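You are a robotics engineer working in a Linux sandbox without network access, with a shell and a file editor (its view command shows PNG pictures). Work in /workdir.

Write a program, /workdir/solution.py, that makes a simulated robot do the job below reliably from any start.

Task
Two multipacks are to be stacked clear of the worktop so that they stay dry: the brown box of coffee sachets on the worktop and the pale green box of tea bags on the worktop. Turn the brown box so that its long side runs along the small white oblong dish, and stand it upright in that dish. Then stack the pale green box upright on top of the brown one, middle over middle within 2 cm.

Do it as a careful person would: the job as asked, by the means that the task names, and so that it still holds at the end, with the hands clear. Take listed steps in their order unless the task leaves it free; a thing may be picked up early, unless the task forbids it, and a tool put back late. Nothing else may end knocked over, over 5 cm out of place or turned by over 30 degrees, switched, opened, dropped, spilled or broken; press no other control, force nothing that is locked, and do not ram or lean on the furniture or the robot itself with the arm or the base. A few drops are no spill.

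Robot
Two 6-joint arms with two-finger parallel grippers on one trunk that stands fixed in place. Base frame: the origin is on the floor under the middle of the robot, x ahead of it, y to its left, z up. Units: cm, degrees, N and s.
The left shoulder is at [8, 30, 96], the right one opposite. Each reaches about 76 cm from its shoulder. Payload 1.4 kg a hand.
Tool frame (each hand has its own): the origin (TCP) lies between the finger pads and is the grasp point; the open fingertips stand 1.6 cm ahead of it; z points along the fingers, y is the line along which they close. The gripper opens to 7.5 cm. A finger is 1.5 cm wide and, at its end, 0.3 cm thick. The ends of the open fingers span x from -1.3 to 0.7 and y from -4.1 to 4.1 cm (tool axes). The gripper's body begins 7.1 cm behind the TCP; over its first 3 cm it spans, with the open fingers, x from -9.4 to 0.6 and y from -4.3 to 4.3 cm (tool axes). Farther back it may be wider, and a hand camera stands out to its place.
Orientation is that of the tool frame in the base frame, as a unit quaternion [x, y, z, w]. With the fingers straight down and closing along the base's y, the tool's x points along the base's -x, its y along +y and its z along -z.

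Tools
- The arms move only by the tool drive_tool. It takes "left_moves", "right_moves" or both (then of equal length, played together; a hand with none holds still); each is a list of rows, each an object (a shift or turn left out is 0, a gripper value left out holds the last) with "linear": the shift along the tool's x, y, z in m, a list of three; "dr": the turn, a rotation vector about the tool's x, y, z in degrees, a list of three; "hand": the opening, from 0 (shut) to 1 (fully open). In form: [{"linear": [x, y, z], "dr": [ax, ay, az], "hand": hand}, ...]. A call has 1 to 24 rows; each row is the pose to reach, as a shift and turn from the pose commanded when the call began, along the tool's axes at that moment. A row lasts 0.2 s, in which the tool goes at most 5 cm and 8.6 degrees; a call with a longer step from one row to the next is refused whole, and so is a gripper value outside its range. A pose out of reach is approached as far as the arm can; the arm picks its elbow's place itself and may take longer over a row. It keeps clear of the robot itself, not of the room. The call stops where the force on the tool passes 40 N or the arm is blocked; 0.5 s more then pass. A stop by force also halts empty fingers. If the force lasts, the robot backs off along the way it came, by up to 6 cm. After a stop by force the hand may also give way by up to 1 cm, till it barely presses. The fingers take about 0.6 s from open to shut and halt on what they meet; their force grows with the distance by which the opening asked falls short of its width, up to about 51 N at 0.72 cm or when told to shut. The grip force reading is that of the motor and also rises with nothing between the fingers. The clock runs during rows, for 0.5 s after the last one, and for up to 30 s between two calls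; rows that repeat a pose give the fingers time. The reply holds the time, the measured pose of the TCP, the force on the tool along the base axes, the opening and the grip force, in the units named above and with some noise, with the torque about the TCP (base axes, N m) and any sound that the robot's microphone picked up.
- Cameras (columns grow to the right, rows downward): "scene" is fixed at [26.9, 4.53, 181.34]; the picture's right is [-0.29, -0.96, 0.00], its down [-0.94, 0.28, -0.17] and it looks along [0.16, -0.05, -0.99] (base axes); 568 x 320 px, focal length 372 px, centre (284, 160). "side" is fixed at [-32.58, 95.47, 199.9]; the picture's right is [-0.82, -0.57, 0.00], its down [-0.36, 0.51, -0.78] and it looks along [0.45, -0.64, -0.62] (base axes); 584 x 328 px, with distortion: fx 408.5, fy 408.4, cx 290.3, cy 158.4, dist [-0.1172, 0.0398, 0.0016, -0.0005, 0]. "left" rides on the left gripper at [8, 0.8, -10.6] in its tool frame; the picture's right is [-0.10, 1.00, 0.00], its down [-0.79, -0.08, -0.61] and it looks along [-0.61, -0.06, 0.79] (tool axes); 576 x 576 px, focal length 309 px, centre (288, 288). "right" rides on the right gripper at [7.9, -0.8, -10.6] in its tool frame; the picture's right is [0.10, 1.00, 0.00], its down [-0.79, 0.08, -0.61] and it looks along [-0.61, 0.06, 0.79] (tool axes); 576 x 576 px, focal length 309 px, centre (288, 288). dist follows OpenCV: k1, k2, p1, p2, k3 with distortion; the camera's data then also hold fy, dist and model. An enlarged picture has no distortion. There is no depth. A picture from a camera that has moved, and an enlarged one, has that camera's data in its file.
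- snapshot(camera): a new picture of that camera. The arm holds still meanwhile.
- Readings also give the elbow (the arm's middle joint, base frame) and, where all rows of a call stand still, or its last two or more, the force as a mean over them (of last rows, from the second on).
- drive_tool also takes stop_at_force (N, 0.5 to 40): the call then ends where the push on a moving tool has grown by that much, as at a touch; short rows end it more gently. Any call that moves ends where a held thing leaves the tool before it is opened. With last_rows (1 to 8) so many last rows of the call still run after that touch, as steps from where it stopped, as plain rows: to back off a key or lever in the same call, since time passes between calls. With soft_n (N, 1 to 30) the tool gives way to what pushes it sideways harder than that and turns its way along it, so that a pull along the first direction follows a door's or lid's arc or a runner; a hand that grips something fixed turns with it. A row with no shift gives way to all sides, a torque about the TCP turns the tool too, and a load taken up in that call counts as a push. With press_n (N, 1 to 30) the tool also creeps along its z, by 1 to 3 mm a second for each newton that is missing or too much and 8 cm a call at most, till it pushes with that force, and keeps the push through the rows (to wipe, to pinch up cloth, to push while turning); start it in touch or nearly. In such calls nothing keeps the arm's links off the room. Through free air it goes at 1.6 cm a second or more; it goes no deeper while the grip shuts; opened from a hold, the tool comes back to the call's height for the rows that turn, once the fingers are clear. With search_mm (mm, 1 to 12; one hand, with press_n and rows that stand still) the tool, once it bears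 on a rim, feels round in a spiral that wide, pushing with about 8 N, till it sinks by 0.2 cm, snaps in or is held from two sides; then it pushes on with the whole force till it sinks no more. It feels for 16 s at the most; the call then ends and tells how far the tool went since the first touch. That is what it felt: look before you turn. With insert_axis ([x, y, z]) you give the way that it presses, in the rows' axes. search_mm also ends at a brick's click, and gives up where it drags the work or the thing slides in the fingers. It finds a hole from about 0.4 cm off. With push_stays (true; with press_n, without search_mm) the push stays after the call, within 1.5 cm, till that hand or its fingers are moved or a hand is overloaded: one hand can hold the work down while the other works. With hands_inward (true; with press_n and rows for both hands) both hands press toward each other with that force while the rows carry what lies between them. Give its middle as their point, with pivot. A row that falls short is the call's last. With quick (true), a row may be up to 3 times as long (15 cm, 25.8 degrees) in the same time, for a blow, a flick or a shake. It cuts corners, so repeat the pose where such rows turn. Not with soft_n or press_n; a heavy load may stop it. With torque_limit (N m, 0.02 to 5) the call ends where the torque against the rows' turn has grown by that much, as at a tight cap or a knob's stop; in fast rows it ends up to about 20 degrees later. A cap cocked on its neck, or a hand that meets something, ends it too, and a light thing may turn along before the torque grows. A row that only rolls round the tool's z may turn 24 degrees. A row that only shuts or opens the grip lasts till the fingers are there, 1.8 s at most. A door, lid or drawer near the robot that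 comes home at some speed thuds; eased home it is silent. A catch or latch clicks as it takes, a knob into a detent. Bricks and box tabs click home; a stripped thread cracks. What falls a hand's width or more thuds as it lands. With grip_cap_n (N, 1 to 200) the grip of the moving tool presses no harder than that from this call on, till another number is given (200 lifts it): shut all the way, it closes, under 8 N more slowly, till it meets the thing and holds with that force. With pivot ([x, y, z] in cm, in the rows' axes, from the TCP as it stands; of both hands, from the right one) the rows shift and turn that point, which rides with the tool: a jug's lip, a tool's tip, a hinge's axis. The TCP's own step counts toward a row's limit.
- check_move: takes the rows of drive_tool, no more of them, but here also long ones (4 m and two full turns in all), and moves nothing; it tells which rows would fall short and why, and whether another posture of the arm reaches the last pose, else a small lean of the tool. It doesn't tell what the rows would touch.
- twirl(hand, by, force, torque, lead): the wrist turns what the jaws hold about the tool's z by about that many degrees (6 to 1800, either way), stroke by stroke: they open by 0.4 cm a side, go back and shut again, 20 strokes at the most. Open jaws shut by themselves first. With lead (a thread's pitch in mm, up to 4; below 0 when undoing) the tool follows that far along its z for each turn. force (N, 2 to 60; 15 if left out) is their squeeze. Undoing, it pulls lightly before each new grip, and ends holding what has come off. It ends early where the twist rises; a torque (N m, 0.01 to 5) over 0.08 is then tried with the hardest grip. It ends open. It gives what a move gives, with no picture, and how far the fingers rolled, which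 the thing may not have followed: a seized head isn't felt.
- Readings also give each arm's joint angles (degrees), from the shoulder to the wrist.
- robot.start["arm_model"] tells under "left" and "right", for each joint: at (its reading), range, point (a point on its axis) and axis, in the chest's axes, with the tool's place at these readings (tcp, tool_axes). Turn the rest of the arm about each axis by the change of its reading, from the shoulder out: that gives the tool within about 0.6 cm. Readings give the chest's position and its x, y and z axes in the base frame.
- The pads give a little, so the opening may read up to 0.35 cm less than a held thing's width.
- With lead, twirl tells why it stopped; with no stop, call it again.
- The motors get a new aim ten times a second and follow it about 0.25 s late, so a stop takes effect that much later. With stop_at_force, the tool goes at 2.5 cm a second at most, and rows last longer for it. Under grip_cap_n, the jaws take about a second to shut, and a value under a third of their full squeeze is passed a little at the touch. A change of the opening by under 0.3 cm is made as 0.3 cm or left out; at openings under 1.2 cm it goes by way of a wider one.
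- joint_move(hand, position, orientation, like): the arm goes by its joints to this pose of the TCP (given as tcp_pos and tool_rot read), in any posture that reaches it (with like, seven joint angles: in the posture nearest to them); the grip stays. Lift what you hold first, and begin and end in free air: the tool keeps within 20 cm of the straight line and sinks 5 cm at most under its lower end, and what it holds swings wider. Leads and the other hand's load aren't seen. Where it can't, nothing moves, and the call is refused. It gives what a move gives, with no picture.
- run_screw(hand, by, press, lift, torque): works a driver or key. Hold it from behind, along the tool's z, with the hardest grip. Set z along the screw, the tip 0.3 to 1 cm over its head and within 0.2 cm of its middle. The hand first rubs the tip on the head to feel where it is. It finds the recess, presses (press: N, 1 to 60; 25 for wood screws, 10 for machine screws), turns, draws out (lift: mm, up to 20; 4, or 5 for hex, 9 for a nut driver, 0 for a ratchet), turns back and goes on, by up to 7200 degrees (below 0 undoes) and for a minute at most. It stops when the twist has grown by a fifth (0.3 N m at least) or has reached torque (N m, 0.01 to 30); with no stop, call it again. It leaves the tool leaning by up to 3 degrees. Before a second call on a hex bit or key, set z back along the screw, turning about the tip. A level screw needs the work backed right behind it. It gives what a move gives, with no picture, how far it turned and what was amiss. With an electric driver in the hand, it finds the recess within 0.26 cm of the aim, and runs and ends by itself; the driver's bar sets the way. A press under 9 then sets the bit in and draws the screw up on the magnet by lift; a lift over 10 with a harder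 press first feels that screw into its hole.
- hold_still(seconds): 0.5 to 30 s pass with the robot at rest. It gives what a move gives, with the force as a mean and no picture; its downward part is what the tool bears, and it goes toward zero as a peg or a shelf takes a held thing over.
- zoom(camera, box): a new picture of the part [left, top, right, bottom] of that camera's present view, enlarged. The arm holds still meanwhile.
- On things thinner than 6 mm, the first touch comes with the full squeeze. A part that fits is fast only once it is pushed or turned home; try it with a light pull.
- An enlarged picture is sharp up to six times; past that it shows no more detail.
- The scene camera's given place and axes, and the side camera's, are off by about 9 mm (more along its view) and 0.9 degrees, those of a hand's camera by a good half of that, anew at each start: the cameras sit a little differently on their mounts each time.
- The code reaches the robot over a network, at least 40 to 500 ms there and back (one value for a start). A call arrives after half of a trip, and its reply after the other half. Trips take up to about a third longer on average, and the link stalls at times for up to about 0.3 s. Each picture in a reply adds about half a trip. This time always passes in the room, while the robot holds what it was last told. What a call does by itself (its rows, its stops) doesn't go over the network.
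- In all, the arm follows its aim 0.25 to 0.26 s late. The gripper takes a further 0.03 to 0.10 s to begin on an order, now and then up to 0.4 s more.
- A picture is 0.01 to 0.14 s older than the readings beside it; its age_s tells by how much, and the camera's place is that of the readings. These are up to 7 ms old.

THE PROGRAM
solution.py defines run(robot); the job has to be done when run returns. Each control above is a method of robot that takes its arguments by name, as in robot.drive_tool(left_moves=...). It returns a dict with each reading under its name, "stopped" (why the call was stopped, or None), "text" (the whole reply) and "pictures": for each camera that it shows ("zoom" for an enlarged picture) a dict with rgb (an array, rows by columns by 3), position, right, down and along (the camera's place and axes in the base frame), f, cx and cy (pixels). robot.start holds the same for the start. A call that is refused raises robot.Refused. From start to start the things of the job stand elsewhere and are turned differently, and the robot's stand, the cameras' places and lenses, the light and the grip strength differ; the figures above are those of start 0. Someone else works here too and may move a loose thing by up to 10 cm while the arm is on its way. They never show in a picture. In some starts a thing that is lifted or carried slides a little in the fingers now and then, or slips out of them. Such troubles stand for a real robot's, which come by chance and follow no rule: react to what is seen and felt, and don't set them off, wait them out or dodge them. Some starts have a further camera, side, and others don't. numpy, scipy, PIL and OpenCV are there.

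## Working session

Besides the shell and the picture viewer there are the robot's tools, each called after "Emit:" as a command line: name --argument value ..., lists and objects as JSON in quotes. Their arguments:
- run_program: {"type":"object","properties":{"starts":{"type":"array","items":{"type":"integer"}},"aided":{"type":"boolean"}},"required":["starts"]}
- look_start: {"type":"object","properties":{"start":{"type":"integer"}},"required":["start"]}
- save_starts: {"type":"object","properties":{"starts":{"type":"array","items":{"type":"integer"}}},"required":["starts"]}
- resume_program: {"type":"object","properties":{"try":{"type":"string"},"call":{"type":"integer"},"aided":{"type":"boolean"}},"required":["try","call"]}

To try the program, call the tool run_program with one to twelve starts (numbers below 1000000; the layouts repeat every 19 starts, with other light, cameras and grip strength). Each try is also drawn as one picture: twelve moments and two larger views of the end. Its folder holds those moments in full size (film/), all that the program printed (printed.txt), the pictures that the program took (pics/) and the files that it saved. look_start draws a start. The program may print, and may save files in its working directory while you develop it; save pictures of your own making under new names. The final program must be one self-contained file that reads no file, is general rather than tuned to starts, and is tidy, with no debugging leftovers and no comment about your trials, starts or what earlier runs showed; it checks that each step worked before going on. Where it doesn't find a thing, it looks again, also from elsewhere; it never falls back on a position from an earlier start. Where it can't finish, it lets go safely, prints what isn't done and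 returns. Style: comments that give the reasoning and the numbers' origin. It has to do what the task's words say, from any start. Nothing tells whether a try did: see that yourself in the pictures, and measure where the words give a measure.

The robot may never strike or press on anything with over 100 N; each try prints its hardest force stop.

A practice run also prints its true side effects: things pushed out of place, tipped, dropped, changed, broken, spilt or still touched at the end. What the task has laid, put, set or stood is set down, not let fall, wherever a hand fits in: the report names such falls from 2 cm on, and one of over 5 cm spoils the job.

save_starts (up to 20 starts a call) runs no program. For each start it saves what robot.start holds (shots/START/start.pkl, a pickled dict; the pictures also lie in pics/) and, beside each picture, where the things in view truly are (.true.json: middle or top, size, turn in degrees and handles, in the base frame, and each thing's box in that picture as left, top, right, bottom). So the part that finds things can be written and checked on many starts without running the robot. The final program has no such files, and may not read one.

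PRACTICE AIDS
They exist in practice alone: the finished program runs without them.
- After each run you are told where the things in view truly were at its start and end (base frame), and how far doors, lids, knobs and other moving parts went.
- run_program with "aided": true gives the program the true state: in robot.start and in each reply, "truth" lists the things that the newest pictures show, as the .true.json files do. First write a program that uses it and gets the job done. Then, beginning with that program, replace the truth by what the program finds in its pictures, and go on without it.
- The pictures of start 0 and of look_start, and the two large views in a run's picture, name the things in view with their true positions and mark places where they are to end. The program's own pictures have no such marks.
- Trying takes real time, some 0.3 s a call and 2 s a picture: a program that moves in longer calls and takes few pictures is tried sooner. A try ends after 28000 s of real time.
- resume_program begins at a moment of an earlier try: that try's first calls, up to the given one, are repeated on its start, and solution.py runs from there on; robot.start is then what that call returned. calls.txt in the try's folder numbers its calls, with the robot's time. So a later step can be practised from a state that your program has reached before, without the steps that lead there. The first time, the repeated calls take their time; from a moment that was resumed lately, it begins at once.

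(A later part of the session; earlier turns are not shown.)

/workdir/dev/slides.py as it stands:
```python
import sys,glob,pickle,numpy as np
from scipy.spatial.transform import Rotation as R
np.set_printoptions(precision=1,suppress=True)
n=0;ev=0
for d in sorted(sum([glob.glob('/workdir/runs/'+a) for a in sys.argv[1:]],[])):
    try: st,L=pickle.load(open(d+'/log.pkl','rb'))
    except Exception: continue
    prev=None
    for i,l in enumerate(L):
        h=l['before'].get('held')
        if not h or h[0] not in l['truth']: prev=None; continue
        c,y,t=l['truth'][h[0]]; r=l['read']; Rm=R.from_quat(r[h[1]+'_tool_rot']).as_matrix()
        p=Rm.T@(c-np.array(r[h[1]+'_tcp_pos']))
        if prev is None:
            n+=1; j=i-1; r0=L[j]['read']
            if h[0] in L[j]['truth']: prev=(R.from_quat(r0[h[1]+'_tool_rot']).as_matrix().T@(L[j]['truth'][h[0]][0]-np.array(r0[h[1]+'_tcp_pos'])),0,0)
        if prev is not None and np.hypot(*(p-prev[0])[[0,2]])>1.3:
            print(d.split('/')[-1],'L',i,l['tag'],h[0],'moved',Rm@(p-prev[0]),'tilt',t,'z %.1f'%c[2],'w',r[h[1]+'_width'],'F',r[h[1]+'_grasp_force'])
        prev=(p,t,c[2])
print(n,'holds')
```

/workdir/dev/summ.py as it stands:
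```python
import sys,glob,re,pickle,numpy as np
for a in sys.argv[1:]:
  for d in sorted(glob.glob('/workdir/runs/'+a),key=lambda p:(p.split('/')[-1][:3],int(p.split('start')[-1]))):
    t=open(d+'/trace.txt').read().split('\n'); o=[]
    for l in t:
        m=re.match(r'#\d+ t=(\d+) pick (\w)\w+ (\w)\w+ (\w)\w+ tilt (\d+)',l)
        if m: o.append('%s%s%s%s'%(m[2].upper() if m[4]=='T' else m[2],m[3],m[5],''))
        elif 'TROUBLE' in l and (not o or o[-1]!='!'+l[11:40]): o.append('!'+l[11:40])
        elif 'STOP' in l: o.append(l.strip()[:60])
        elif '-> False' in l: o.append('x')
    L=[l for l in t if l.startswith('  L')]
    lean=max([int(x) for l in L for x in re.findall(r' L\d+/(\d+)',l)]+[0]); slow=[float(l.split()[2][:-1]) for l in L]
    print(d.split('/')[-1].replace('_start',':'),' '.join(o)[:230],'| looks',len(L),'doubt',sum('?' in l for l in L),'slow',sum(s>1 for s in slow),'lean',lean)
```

Emit:
run_program --starts '[1,2,3,9,24,27,29,35,40,42]' --aided true

```text
start 1: the program ran to its end; ended at 262 s after 277 calls; force stops 0; side effects: none; picture: runs/017_start1/film.png
truly, at the start (base frame, cm): instant coffee box middle [52.6, -13.2, 87.1], turned -135.0 degrees; soap dish top [34.4, -4.9, 80.4], turned 104.0 degrees; lotus tea box middle [51.7, 5.6, 86.5], turned -135.0 degrees; hob plug middle [52.9, 44.4, 80.0], turned -45.0 degrees; kettle plug middle [52.9, 44.4, 100.0], turned -45.0 degrees; kettle cord middle [62.9, 31.4, 83.9]; soap dish middle [34.4, -4.9, 80.8], turned 104.0 degrees; hob cord middle [40.0, 13.7, 50.6]; kettle switch middle [74.4, -6.9, 84.4], turned to 0.0 degrees (shut 0.0, open 14.0); kettle base middle [75.8, 4.1, 81.7], turned -97.0 degrees
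truly, at the end (base frame, cm): instant coffee box middle [34.5, -4.6, 86.9], turned -76.0 degrees; soap dish top [34.4, -4.9, 80.4], turned 104.0 degrees; lotus tea box middle [34.8, -4.4, 99.9], turned 104.0 degrees; kettle plug middle [52.9, 44.4, 100.0], turned -45.0 degrees; soap dish middle [34.4, -4.9, 80.8], turned 104.0 degrees; first ring key middle [59.0, -18.0, 80.6], slid to -0.0 (shut 0.0, open 0.2); kettle cord middle [62.9, 31.4, 83.9]; hob minus key middle [67.5, -26.5, 80.6], slid to -0.0 (shut 0.0, open 0.2); hob power key middle [71.8, -30.8, 80.6], slid to -0.0 (shut 0.0, open 0.2)
truly, parts that move: kettle switch turns from 0 (shut) to 14 (open) degrees: 0 at the start, 0 to 0 on the way, 0 at the end; first ring key slides from 0 (shut) to 2 (open) mm: -0 at the start, -0 to -0 on the way, -0 at the end; hob minus key slides from 0 (shut) to 2 (open) mm: -0 at the start, -0 to -0 on the way, -0 at the end; hob power key slides from 0 (shut) to 2 (open) mm: -0 at the start, -0 to -0 on the way, -0 at the end; kettle lid turns from 0 (shut) to 82 (open) degrees: -0 at the start, -0 to -0 on the way, -0 at the end; hob plus key slides from 0 (shut) to 2 (open) mm: -0 at the start, -0 to -0 on the way, -0 at the end
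Starting over: the green box has slid in the fingers.
Done: the brown box stands along the dish and the green box on top of it.
t=261 calls=277

start 2: the program ran to its end; ended at 195 s after 221 calls; force stops 0; side effects: none; picture: runs/017_start2/film.png
truly, at the start (base frame, cm): instant coffee box middle [52.6, -13.2, 87.1], turned -135.0 degrees; soap dish top [35.4, -3.5, 80.4], turned -3.0 degrees; lotus tea box middle [44.5, 8.2, 86.5], turned -135.0 degrees; hob plug middle [52.9, 44.4, 80.0], turned -45.0 degrees; kettle plug middle [52.9, 44.4, 100.0], turned -45.0 degrees; kettle cord middle [62.9, 31.4, 83.9]; soap dish middle [35.4, -3.5, 80.8], turned -3.0 degrees; hob minus key middle [67.5, -26.5, 80.6], slid to -0.0 (shut 0.0, open 0.2); hob cord middle [40.0, 13.7, 50.6]; kettle switch middle [74.4, -6.9, 84.4], turned to 0.0 degrees (shut 0.0, open 14.0); kettle base middle [75.8, 4.1, 81.7], turned -97.0 degrees
truly, at the end (base frame, cm): instant coffee box middle [35.8, -3.3, 86.9], turned 176.0 degrees; soap dish top [35.4, -3.5, 80.4], turned -3.0 degrees; lotus tea box middle [36.3, -3.0, 99.9], turned -9.0 degrees; kettle plug middle [52.9, 44.4, 100.0], turned -45.0 degrees; soap dish middle [35.4, -3.5, 80.8], turned -3.0 degrees; first ring key middle [59.0, -18.0, 80.6], slid to -0.0 (shut 0.0, open 0.2); kettle cord middle [62.9, 31.4, 83.9]; hob plug middle [52.9, 44.4, 80.0], turned -45.0 degrees; hob minus key middle [67.5, -26.5, 80.6], slid to -0.0 (shut 0.0, open 0.2); hob power key middle [71.8, -30.8, 80.6], slid to -0.0 (shut 0.0, open 0.2)
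truly, parts that move: hob minus key slides from 0 (shut) to 2 (open) mm: -0 at the start, -0 to -0 on the way, -0 at the end; kettle switch turns from 0 (shut) to 14 (open) degrees: 0 at the start, 0 to 0 on the way, 0 at the end; first ring key slides from 0 (shut) to 2 (open) mm: -0 at the start, -0 to -0 on the way, -0 at the end; hob power key slides from 0 (shut) to 2 (open) mm: -0 at the start, -0 to -0 on the way, -0 at the end; kettle lid turns from 0 (shut) to 82 (open) degrees: -0 at the start, -0 to -0 on the way, -0 at the end; hob plus key slides from 0 (shut) to 2 (open) mm: -0 at the start, -0 to -0 on the way, -0 at the end
Done: the brown box stands along the dish and the green box on top of it.
t=195 calls=221

start 3: the program ran to its end; ended at 173 s after 180 calls; force stops 0; side effects: none; picture: runs/017_start3/film.png
truly, at the start (base frame, cm): instant coffee box middle [63.2, -9.6, 87.1], turned -135.0 degrees; soap dish top [48.7, -8.0, 80.4], turned -14.0 degrees; lotus tea box middle [56.6, 11.5, 86.5], turned -135.0 degrees; soap dish middle [48.7, -8.0, 80.8], turned -14.0 degrees; hob plug middle [63.5, 47.9, 80.0], turned -45.0 degrees; kettle plug middle [63.5, 47.9, 100.0], turned -45.0 degrees; first ring key middle [69.7, -14.5, 80.6], slid to -0.0 (shut 0.0, open 0.2); kettle cord middle [73.5, 35.0, 83.9]; hob minus key middle [78.1, -23.0, 80.6], slid to -0.0 (shut 0.0, open 0.2); hob cord middle [50.6, 17.2, 50.6]; hob power key middle [82.4, -27.2, 80.6], slid to -0.0 (shut 0.0, open 0.2)
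truly, at the end (base frame, cm): instant coffee box middle [49.1, -7.5, 86.9], turned 166.0 degrees; soap dish top [48.7, -8.0, 80.4], turned -14.0 degrees; lotus tea box middle [49.5, -8.1, 99.9], turned 168.0 degrees; soap dish middle [48.7, -8.0, 80.8], turned -14.0 degrees; kettle plug middle [63.5, 47.9, 100.0], turned -45.0 degrees; hob plug middle [63.5, 47.9, 80.0], turned -45.0 degrees
truly, parts that move: first ring key slides from 0 (shut) to 2 (open) mm: -0 at the start, -0 to -0 on the way, -0 at the end; hob minus key slides from 0 (shut) to 2 (open) mm: -0 at the start, -0 to -0 on the way, -0 at the end; hob power key slides from 0 (shut) to 2 (open) mm: -0 at the start, -0 to -0 on the way, -0 at the end; kettle switch turns from 0 (shut) to 14 (open) degrees: 0 at the start, 0 to 0 on the way, 0 at the end; kettle lid turns from 0 (shut) to 82 (open) degrees: -0 at the start, -0 to -0 on the way, -0 at the end; hob plus key slides from 0 (shut) to 2 (open) mm: -0 at the start, -0 to -0 on the way, -0 at the end
Starting over: the dish is not seen.
Done: the brown box stands along the dish and the green box on top of it.
t=173 calls=180

start 9: the program ran to its end; ended at 288 s after 267 calls; force stops 0; side effects: none; picture: runs/017_start9/film.png
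truly, at the start (base frame, cm): instant coffee box middle [59.7, -6.1, 87.1], turned -135.0 degrees; soap dish top [48.6, 3.7, 80.4], turned 89.0 degrees; lotus tea box middle [58.6, 14.6, 86.5], turned -135.0 degrees; soap dish middle [48.6, 3.7, 80.8], turned 89.0 degrees; hob plug middle [60.0, 51.5, 80.0], turned -45.0 degrees; kettle plug middle [60.0, 51.5, 100.0], turned -45.0 degrees; kettle cord middle [70.0, 38.5, 83.9]; hob minus key middle [74.6, -19.4, 80.6], slid to -0.0 (shut 0.0, open 0.2); hob cord middle [47.1, 20.8, 50.6]; hob power key middle [78.8, -23.7, 80.6], slid to -0.0 (shut 0.0, open 0.2)
truly, at the end (base frame, cm): instant coffee box middle [48.8, 3.8, 86.9], turned -92.0 degrees; soap dish top [48.7, 3.7, 80.4], turned 89.0 degrees; lotus tea box middle [49.0, 3.7, 99.9], turned 102.0 degrees; kettle plug middle [60.0, 51.5, 100.0], turned -45.0 degrees; soap dish middle [48.7, 3.7, 80.8], turned 89.0 degrees; first ring key middle [66.1, -11.0, 80.6], slid to -0.0 (shut 0.0, open 0.2); kettle cord middle [70.0, 38.5, 83.9]; hob plug middle [60.0, 51.5, 80.0], turned -45.0 degrees
truly, parts that move: hob minus key slides from 0 (shut) to 2 (open) mm: -0 at the start, -0 to -0 on the way, -0 at the end; hob power key slides from 0 (shut) to 2 (open) mm: -0 at the start, -0 to -0 on the way, -0 at the end; first ring key slides from 0 (shut) to 2 (open) mm: -0 at the start, -0 to -0 on the way, -0 at the end; kettle switch turns from 0 (shut) to 14 (open) degrees: 0 at the start, 0 to 0 on the way, 0 at the end; kettle lid turns from 0 (shut) to 82 (open) degrees: -0 at the start, -0 to -0 on the way, -0 at the end; hob plus key slides from 0 (shut) to 2 (open) mm: -0 at the start, -0 to -0 on the way, -0 at the end
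Starting over: the green box has slid in the fingers.
Done: the brown box stands along the dish and the green box on top of it.
t=286 calls=267

start 24: the program ran to its end; ended at 354 s after 290 calls; force stops 0; side effects: none; picture: runs/017_start24/film.png
truly, at the start (base frame, cm): instant coffee box middle [63.2, -9.6, 87.1], turned -135.0 degrees; soap dish top [57.3, 4.2, 80.4], turned 128.0 degrees; lotus tea box middle [69.4, 19.3, 86.5], turned -135.0 degrees; kettle plug middle [63.5, 47.9, 100.0], turned -45.0 degrees; soap dish middle [57.3, 4.2, 80.8], turned 128.0 degrees; kettle cord middle [73.5, 35.0, 83.9]; first ring key middle [69.7, -14.5, 80.6], slid to -0.0 (shut 0.0, open 0.2); hob cord middle [50.6, 17.2, 50.6]
truly, at the end (base frame, cm): instant coffee box middle [57.6, 3.9, 86.9], turned 129.0 degrees; soap dish top [57.4, 4.2, 80.4], turned 128.0 degrees; lotus tea box middle [57.8, 3.8, 99.9], turned 129.0 degrees; kettle plug middle [63.5, 47.9, 100.0], turned -45.0 degrees; soap dish middle [57.4, 4.2, 80.8], turned 128.0 degrees; first ring key middle [69.7, -14.5, 80.6], slid to -0.0 (shut 0.0, open 0.2); hob plug middle [63.5, 47.9, 80.0], turned -45.0 degrees
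truly, parts that move: first ring key slides from 0 (shut) to 2 (open) mm: -0 at the start, -0 to -0 on the way, -0 at the end; kettle lid turns from 0 (shut) to 82 (open) degrees: -0 at the start, -0 to -0 on the way, -0 at the end; kettle switch turns from 0 (shut) to 14 (open) degrees: 0 at the start, 0 to 0 on the way, 0 at the end; hob minus key slides from 0 (shut) to 2 (open) mm: -0 at the start, -0 to -0 on the way, -0 at the end; hob power key slides from 0 (shut) to 2 (open) mm: -0 at the start, -0 to -0 on the way, -0 at the end; hob plus key slides from 0 (shut) to 2 (open) mm: -0 at the start, -0 to -0 on the way, -0 at the end
Done: the brown box stands along the dish and the green box on top of it.
t=352 calls=290

start 27: the program ran to its end; ended at 212 s after 216 calls; force stops 0; side effects: none; picture: runs/017_start27/film.png
truly, at the start (base frame, cm): instant coffee box middle [63.2, -16.7, 87.1], turned -135.0 degrees; soap dish top [50.6, -8.4, 80.4], turned -101.0 degrees; lotus tea box middle [54.4, 5.4, 86.5], turned -135.0 degrees; soap dish middle [50.6, -8.4, 80.8], turned -101.0 degrees; hob plug middle [63.5, 40.9, 80.0], turned -45.0 degrees; kettle plug middle [63.5, 40.9, 100.0], turned -45.0 degrees; first ring key middle [69.7, -21.6, 80.6], slid to -0.0 (shut 0.0, open 0.2); kettle cord middle [73.5, 27.9, 83.9]; hob minus key middle [78.1, -30.1, 80.6], slid to -0.0 (shut 0.0, open 0.2); hob power key middle [82.4, -34.3, 80.6], slid to -0.0 (shut 0.0, open 0.2); hob cord middle [50.6, 10.2, 50.6]
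truly, at the end (base frame, cm): instant coffee box middle [50.5, -8.2, 86.9], turned -102.0 degrees; soap dish top [50.6, -8.4, 80.4], turned -101.0 degrees; lotus tea box middle [50.8, -8.6, 99.9], turned -101.0 degrees; kettle plug middle [63.5, 40.9, 100.0], turned -45.0 degrees; soap dish middle [50.6, -8.4, 80.8], turned -101.0 degrees; hob plug middle [63.5, 40.9, 80.0], turned -45.0 degrees; first ring key middle [69.7, -21.6, 80.6], slid to -0.0 (shut 0.0, open 0.2); kettle cord middle [73.5, 27.9, 83.9]
truly, parts that move: first ring key slides from 0 (shut) to 2 (open) mm: -0 at the start, -0 to -0 on the way, -0 at the end; hob minus key slides from 0 (shut) to 2 (open) mm: -0 at the start, -0 to -0 on the way, -0 at the end; hob power key slides from 0 (shut) to 2 (open) mm: -0 at the start, -0 to -0 on the way, -0 at the end; kettle switch turns from 0 (shut) to 14 (open) degrees: 0 at the start, 0 to 0 on the way, 0 at the end; kettle lid turns from 0 (shut) to 82 (open) degrees: -0 at the start, -0 to -0 on the way, -0 at the end
Done: the brown box stands along the dish and the green box on top of it.
t=211 calls=216

start 29: the program ran to its end; ended at 207 s after 144 calls; force stops 0; side effects: none; picture: runs/017_start29/film.png
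truly, at the start (base frame, cm): instant coffee box middle [56.1, -9.6, 87.1], turned -135.0 degrees; soap dish top [36.9, -3.0, 80.4], turned -121.0 degrees; lotus tea box middle [61.0, 18.8, 86.5], turned -135.0 degrees; hob plug middle [56.4, 47.9, 80.0], turned -45.0 degrees; kettle plug middle [56.4, 47.9, 100.0], turned -45.0 degrees; kettle cord middle [66.5, 35.0, 83.9]; soap dish middle [36.9, -3.0, 80.8], turned -121.0 degrees; hob minus key middle [71.1, -23.0, 80.6], slid to -0.0 (shut 0.0, open 0.2); hob cord middle [43.6, 17.2, 50.6]
truly, at the end (base frame, cm): instant coffee box middle [37.3, -2.7, 86.9], turned -122.0 degrees; soap dish top [36.9, -3.0, 80.4], turned -121.0 degrees; lotus tea box middle [37.6, -2.5, 99.9], turned -122.0 degrees; kettle plug middle [56.4, 47.9, 100.0], turned -45.0 degrees; soap dish middle [36.9, -3.0, 80.8], turned -121.0 degrees; first ring key middle [62.6, -14.5, 80.6], slid to -0.0 (shut 0.0, open 0.2); kettle cord middle [66.5, 35.0, 83.9]; hob plug middle [56.4, 47.9, 80.0], turned -45.0 degrees; hob minus key middle [71.1, -23.0, 80.6], slid to -0.0 (shut 0.0, open 0.2)
truly, parts that move: hob minus key slides from 0 (shut) to 2 (open) mm: -0 at the start, -0 to -0 on the way, -0 at the end; first ring key slides from 0 (shut) to 2 (open) mm: -0 at the start, -0 to -0 on the way, -0 at the end; hob power key slides from 0 (shut) to 2 (open) mm: -0 at the start, -0 to -0 on the way, -0 at the end; kettle switch turns from 0 (shut) to 14 (open) degrees: 0 at the start, 0 to 0 on the way, 0 at the end; kettle lid turns from 0 (shut) to 82 (open) degrees: -0 at the start, -0 to -0 on the way, -0 at the end
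Done: the brown box stands along the dish and the green box on top of it.
t=205 calls=144

start 35: the program ran to its end; ended at 173 s after 198 calls; force stops 0; side effects: none; picture: runs/017_start35/film.png
truly, at the start (base frame, cm): instant coffee box middle [56.1, -16.7, 87.1], turned -135.0 degrees; soap dish top [40.0, -13.4, 80.4], turned 40.0 degrees; lotus tea box middle [46.0, -2.3, 86.5], turned -135.0 degrees; soap dish middle [40.0, -13.4, 80.8], turned 40.0 degrees; hob plug middle [56.4, 40.9, 80.0], turned -45.0 degrees; kettle plug middle [56.4, 40.9, 100.0], turned -45.0 degrees; first ring key middle [62.6, -21.6, 80.6], slid to -0.0 (shut 0.0, open 0.2); kettle cord middle [66.5, 27.9, 83.9]; kettle switch middle [78.0, -10.5, 84.4], turned to 0.0 degrees (shut 0.0, open 14.0); hob cord middle [43.6, 10.2, 50.6]
truly, at the end (base frame, cm): instant coffee box middle [40.5, -13.0, 86.9], turned -141.0 degrees; soap dish top [40.0, -13.4, 80.4], turned 40.0 degrees; lotus tea box middle [40.9, -13.3, 99.9], turned -143.0 degrees; kettle plug middle [56.4, 40.9, 100.0], turned -45.0 degrees; soap dish middle [40.0, -13.4, 80.8], turned 40.0 degrees; hob plug middle [56.4, 40.9, 80.0], turned -45.0 degrees; first ring key middle [62.6, -21.6, 80.6], slid to -0.0 (shut 0.0, open 0.2); kettle cord middle [66.5, 27.9, 83.9]; hob minus key middle [71.1, -30.1, 80.6], slid to -0.0 (shut 0.0, open 0.2)
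truly, parts that move: first ring key slides from 0 (shut) to 2 (open) mm: -0 at the start, -0 to -0 on the way, -0 at the end; kettle switch turns from 0 (shut) to 14 (open) degrees: 0 at the start, 0 to 0 on the way, 0 at the end; hob minus key slides from 0 (shut) to 2 (open) mm: -0 at the start, -0 to -0 on the way, -0 at the end; kettle lid turns from 0 (shut) to 82 (open) degrees: -0 at the start, -0 to -0 on the way, -0 at the end; hob power key slides from 0 (shut) to 2 (open) mm: -0 at the start, -0 to -0 on the way, -0 at the end
Done: the brown box stands along the dish and the green box on top of it.
t=172 calls=198

start 40: the program ran to its end; ended at 184 s after 203 calls; force stops 0; side effects: none; picture: runs/017_start40/film.png
truly, at the start (base frame, cm): instant coffee box middle [52.6, -13.2, 87.1], turned -135.0 degrees; soap dish top [35.4, -3.5, 80.4], turned -3.0 degrees; lotus tea box middle [44.5, 8.2, 86.5], turned -135.0 degrees; hob plug middle [52.9, 44.4, 80.0], turned -45.0 degrees; kettle plug middle [52.9, 44.4, 100.0], turned -45.0 degrees; kettle cord middle [62.9, 31.4, 83.9]; soap dish middle [35.4, -3.5, 80.8], turned -3.0 degrees; hob minus key middle [67.5, -26.5, 80.6], slid to -0.0 (shut 0.0, open 0.2); hob cord middle [40.0, 13.7, 50.6]; kettle switch middle [74.4, -6.9, 84.4], turned to 0.0 degrees (shut 0.0, open 14.0); kettle base middle [75.8, 4.1, 81.7], turned -97.0 degrees
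truly, at the end (base frame, cm): instant coffee box middle [35.7, -3.5, 86.9], turned 177.0 degrees; soap dish top [35.4, -3.5, 80.4], turned -3.0 degrees; lotus tea box middle [36.0, -3.2, 99.9], turned -3.0 degrees; kettle plug middle [52.9, 44.4, 100.0], turned -45.0 degrees; soap dish middle [35.4, -3.5, 80.8], turned -3.0 degrees; first ring key middle [59.0, -18.0, 80.6], slid to -0.0 (shut 0.0, open 0.2); kettle cord middle [62.9, 31.4, 83.9]; hob minus key middle [67.5, -26.5, 80.6], slid to -0.0 (shut 0.0, open 0.2); hob power key middle [71.8, -30.8, 80.6], slid to -0.0 (shut 0.0, open 0.2)
truly, parts that move: hob minus key slides from 0 (shut) to 2 (open) mm: -0 at the start, -0 to -0 on the way, -0 at the end; kettle switch turns from 0 (shut) to 14 (open) degrees: 0 at the start, 0 to 0 on the way, 0 at the end; first ring key slides from 0 (shut) to 2 (open) mm: -0 at the start, -0 to -0 on the way, -0 at the end; hob power key slides from 0 (shut) to 2 (open) mm: -0 at the start, -0 to -0 on the way, -0 at the end; kettle lid turns from 0 (shut) to 82 (open) degrees: -0 at the start, -0 to -0 on the way, -0 at the end; hob plus key slides from 0 (shut) to 2 (open) mm: -0 at the start, -0 to -0 on the way, -0 at the end
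Done: the brown box stands along the dish and the green box on top of it.
t=184 calls=203

start 42: the program ran to its end; ended at 259 s after 286 calls; force stops 0; side effects: none; picture: runs/017_start42/film.png
truly, at the start (base frame, cm): instant coffee box middle [59.7, -13.2, 87.1], turned -135.0 degrees; soap dish top [52.3, -0.9, 80.4], turned -30.0 degrees; lotus tea box middle [57.1, 10.3, 86.5], turned -135.0 degrees; hob plug middle [60.0, 44.4, 80.0], turned -45.0 degrees; kettle plug middle [60.0, 44.4, 100.0], turned -45.0 degrees; first ring key middle [66.1, -18.0, 80.6], slid to -0.0 (shut 0.0, open 0.2); kettle cord middle [70.0, 31.4, 83.9]; soap dish middle [52.3, -0.9, 80.8], turned -30.0 degrees; hob minus key middle [74.6, -26.5, 80.6], slid to -0.0 (shut 0.0, open 0.2); hob cord middle [47.1, 13.7, 50.6]
truly, at the end (base frame, cm): instant coffee box middle [52.3, -0.6, 86.9], turned 149.0 degrees; soap dish top [52.3, -0.9, 80.4], turned -30.0 degrees; lotus tea box middle [52.6, -0.6, 99.9], turned 148.0 degrees; kettle plug middle [60.0, 44.4, 100.0], turned -45.0 degrees; soap dish middle [52.3, -0.9, 80.8], turned -30.0 degrees; hob plug middle [60.0, 44.4, 80.0], turned -45.0 degrees; first ring key middle [66.1, -18.0, 80.6], slid to -0.0 (shut 0.0, open 0.2); kettle cord middle [70.0, 31.4, 83.9]
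truly, parts that move: first ring key slides from 0 (shut) to 2 (open) mm: -0 at the start, -0 to -0 on the way, -0 at the end; hob minus key slides from 0 (shut) to 2 (open) mm: -0 at the start, -0 to -0 on the way, -0 at the end; kettle lid turns from 0 (shut) to 82 (open) degrees: -0 at the start, -0 to -0 on the way, -0 at the end; kettle switch turns from 0 (shut) to 14 (open) degrees: 0 at the start, 0 to 0 on the way, 0 at the end; hob power key slides from 0 (shut) to 2 (open) mm: -0 at the start, -0 to -0 on the way, -0 at the end; hob plus key slides from 0 (shut) to 2 (open) mm: -0 at the start, -0 to -0 on the way, -0 at the end
Starting over: the brown box has slid in the fingers.
Done: the brown box stands along the dish and the green box on top of it.
t=258 calls=286
```

```bash
cd /workdir/dev; cp final_015.py ../solution.py; python3 summ.py '017*' | cut -c1-200; python3 slides.py '017*' | cut -c1-120
```

```text
017:1 gr55 Br50 Gl50 !the green box has slid in the Gl50 | looks 61 doubt 2 slow 1 lean 5
017:2 gr50 Br50 Gl50 | looks 48 doubt 0 slow 1 lean 5
017:3 Br50 !the dish is not seen Gr50 | looks 40 doubt 0 slow 1 lean 4
017:9 gl55 Br50 Gl55 !the green box has slid in the Gl55 | looks 59 doubt 0 slow 1 lean 2
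017:24 gl80 br55 Bl70 Gl60 | looks 61 doubt 1 slow 1 lean 4
017:27 gr60 Br50 Gr65 | looks 47 doubt 0 slow 1 lean 5
017:29 Br50 Gr75 | looks 34 doubt 5 slow 1 lean 4
017:35 gr50 Br50 Gr40 | looks 45 doubt 1 slow 1 lean 3
017:40 gr50 Br50 Gl50 | looks 47 doubt 2 slow 1 lean 6
017:42 gl55 Br70 !the brown box has slid in the Br70 Gl50 | looks 58 doubt 2 slow 1 lean 3
017_start1 L 37 carry green moved [ 0.4 -0.1 -3.2] tilt 1 z 86.8 w 4.1 F 57.8
017_start3 L 7 carry brown moved [-0.3  0.1 -2.6] tilt 1 z 87.4 w 4.35 F 54.3
017_start42 L 23 carry brown moved [ 0.  -0.  -2.8] tilt 1 z 87.7 w 4.35 F 49.3
017_start9 L 35 carry green moved [-0.3 -0.1 -3.8] tilt 0 z 86.5 w 4.3 F 58.1
32 holds
```

```bash
cd /workdir; md5sum solution.py dev/final.py; tail -12 solution.py
```

```text
9385569ff6e990f3e2ef806aa6c6ed14  solution.py
9385569ff6e990f3e2ef806aa6c6ed14  dev/final.py
            self.survey()


def run(robot):
    job = Job(robot)
    with suppress(Trouble):
        if job.work():
            print("Done: the brown box stands along the dish and the green box on top of it.")
            return
    job.give_up()
    undone = [text for name, text in STEPS.items() if not job.is_placed(name)]
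    print(f"Not done: {'; '.join(undone)}." if undone else "Done.")
```

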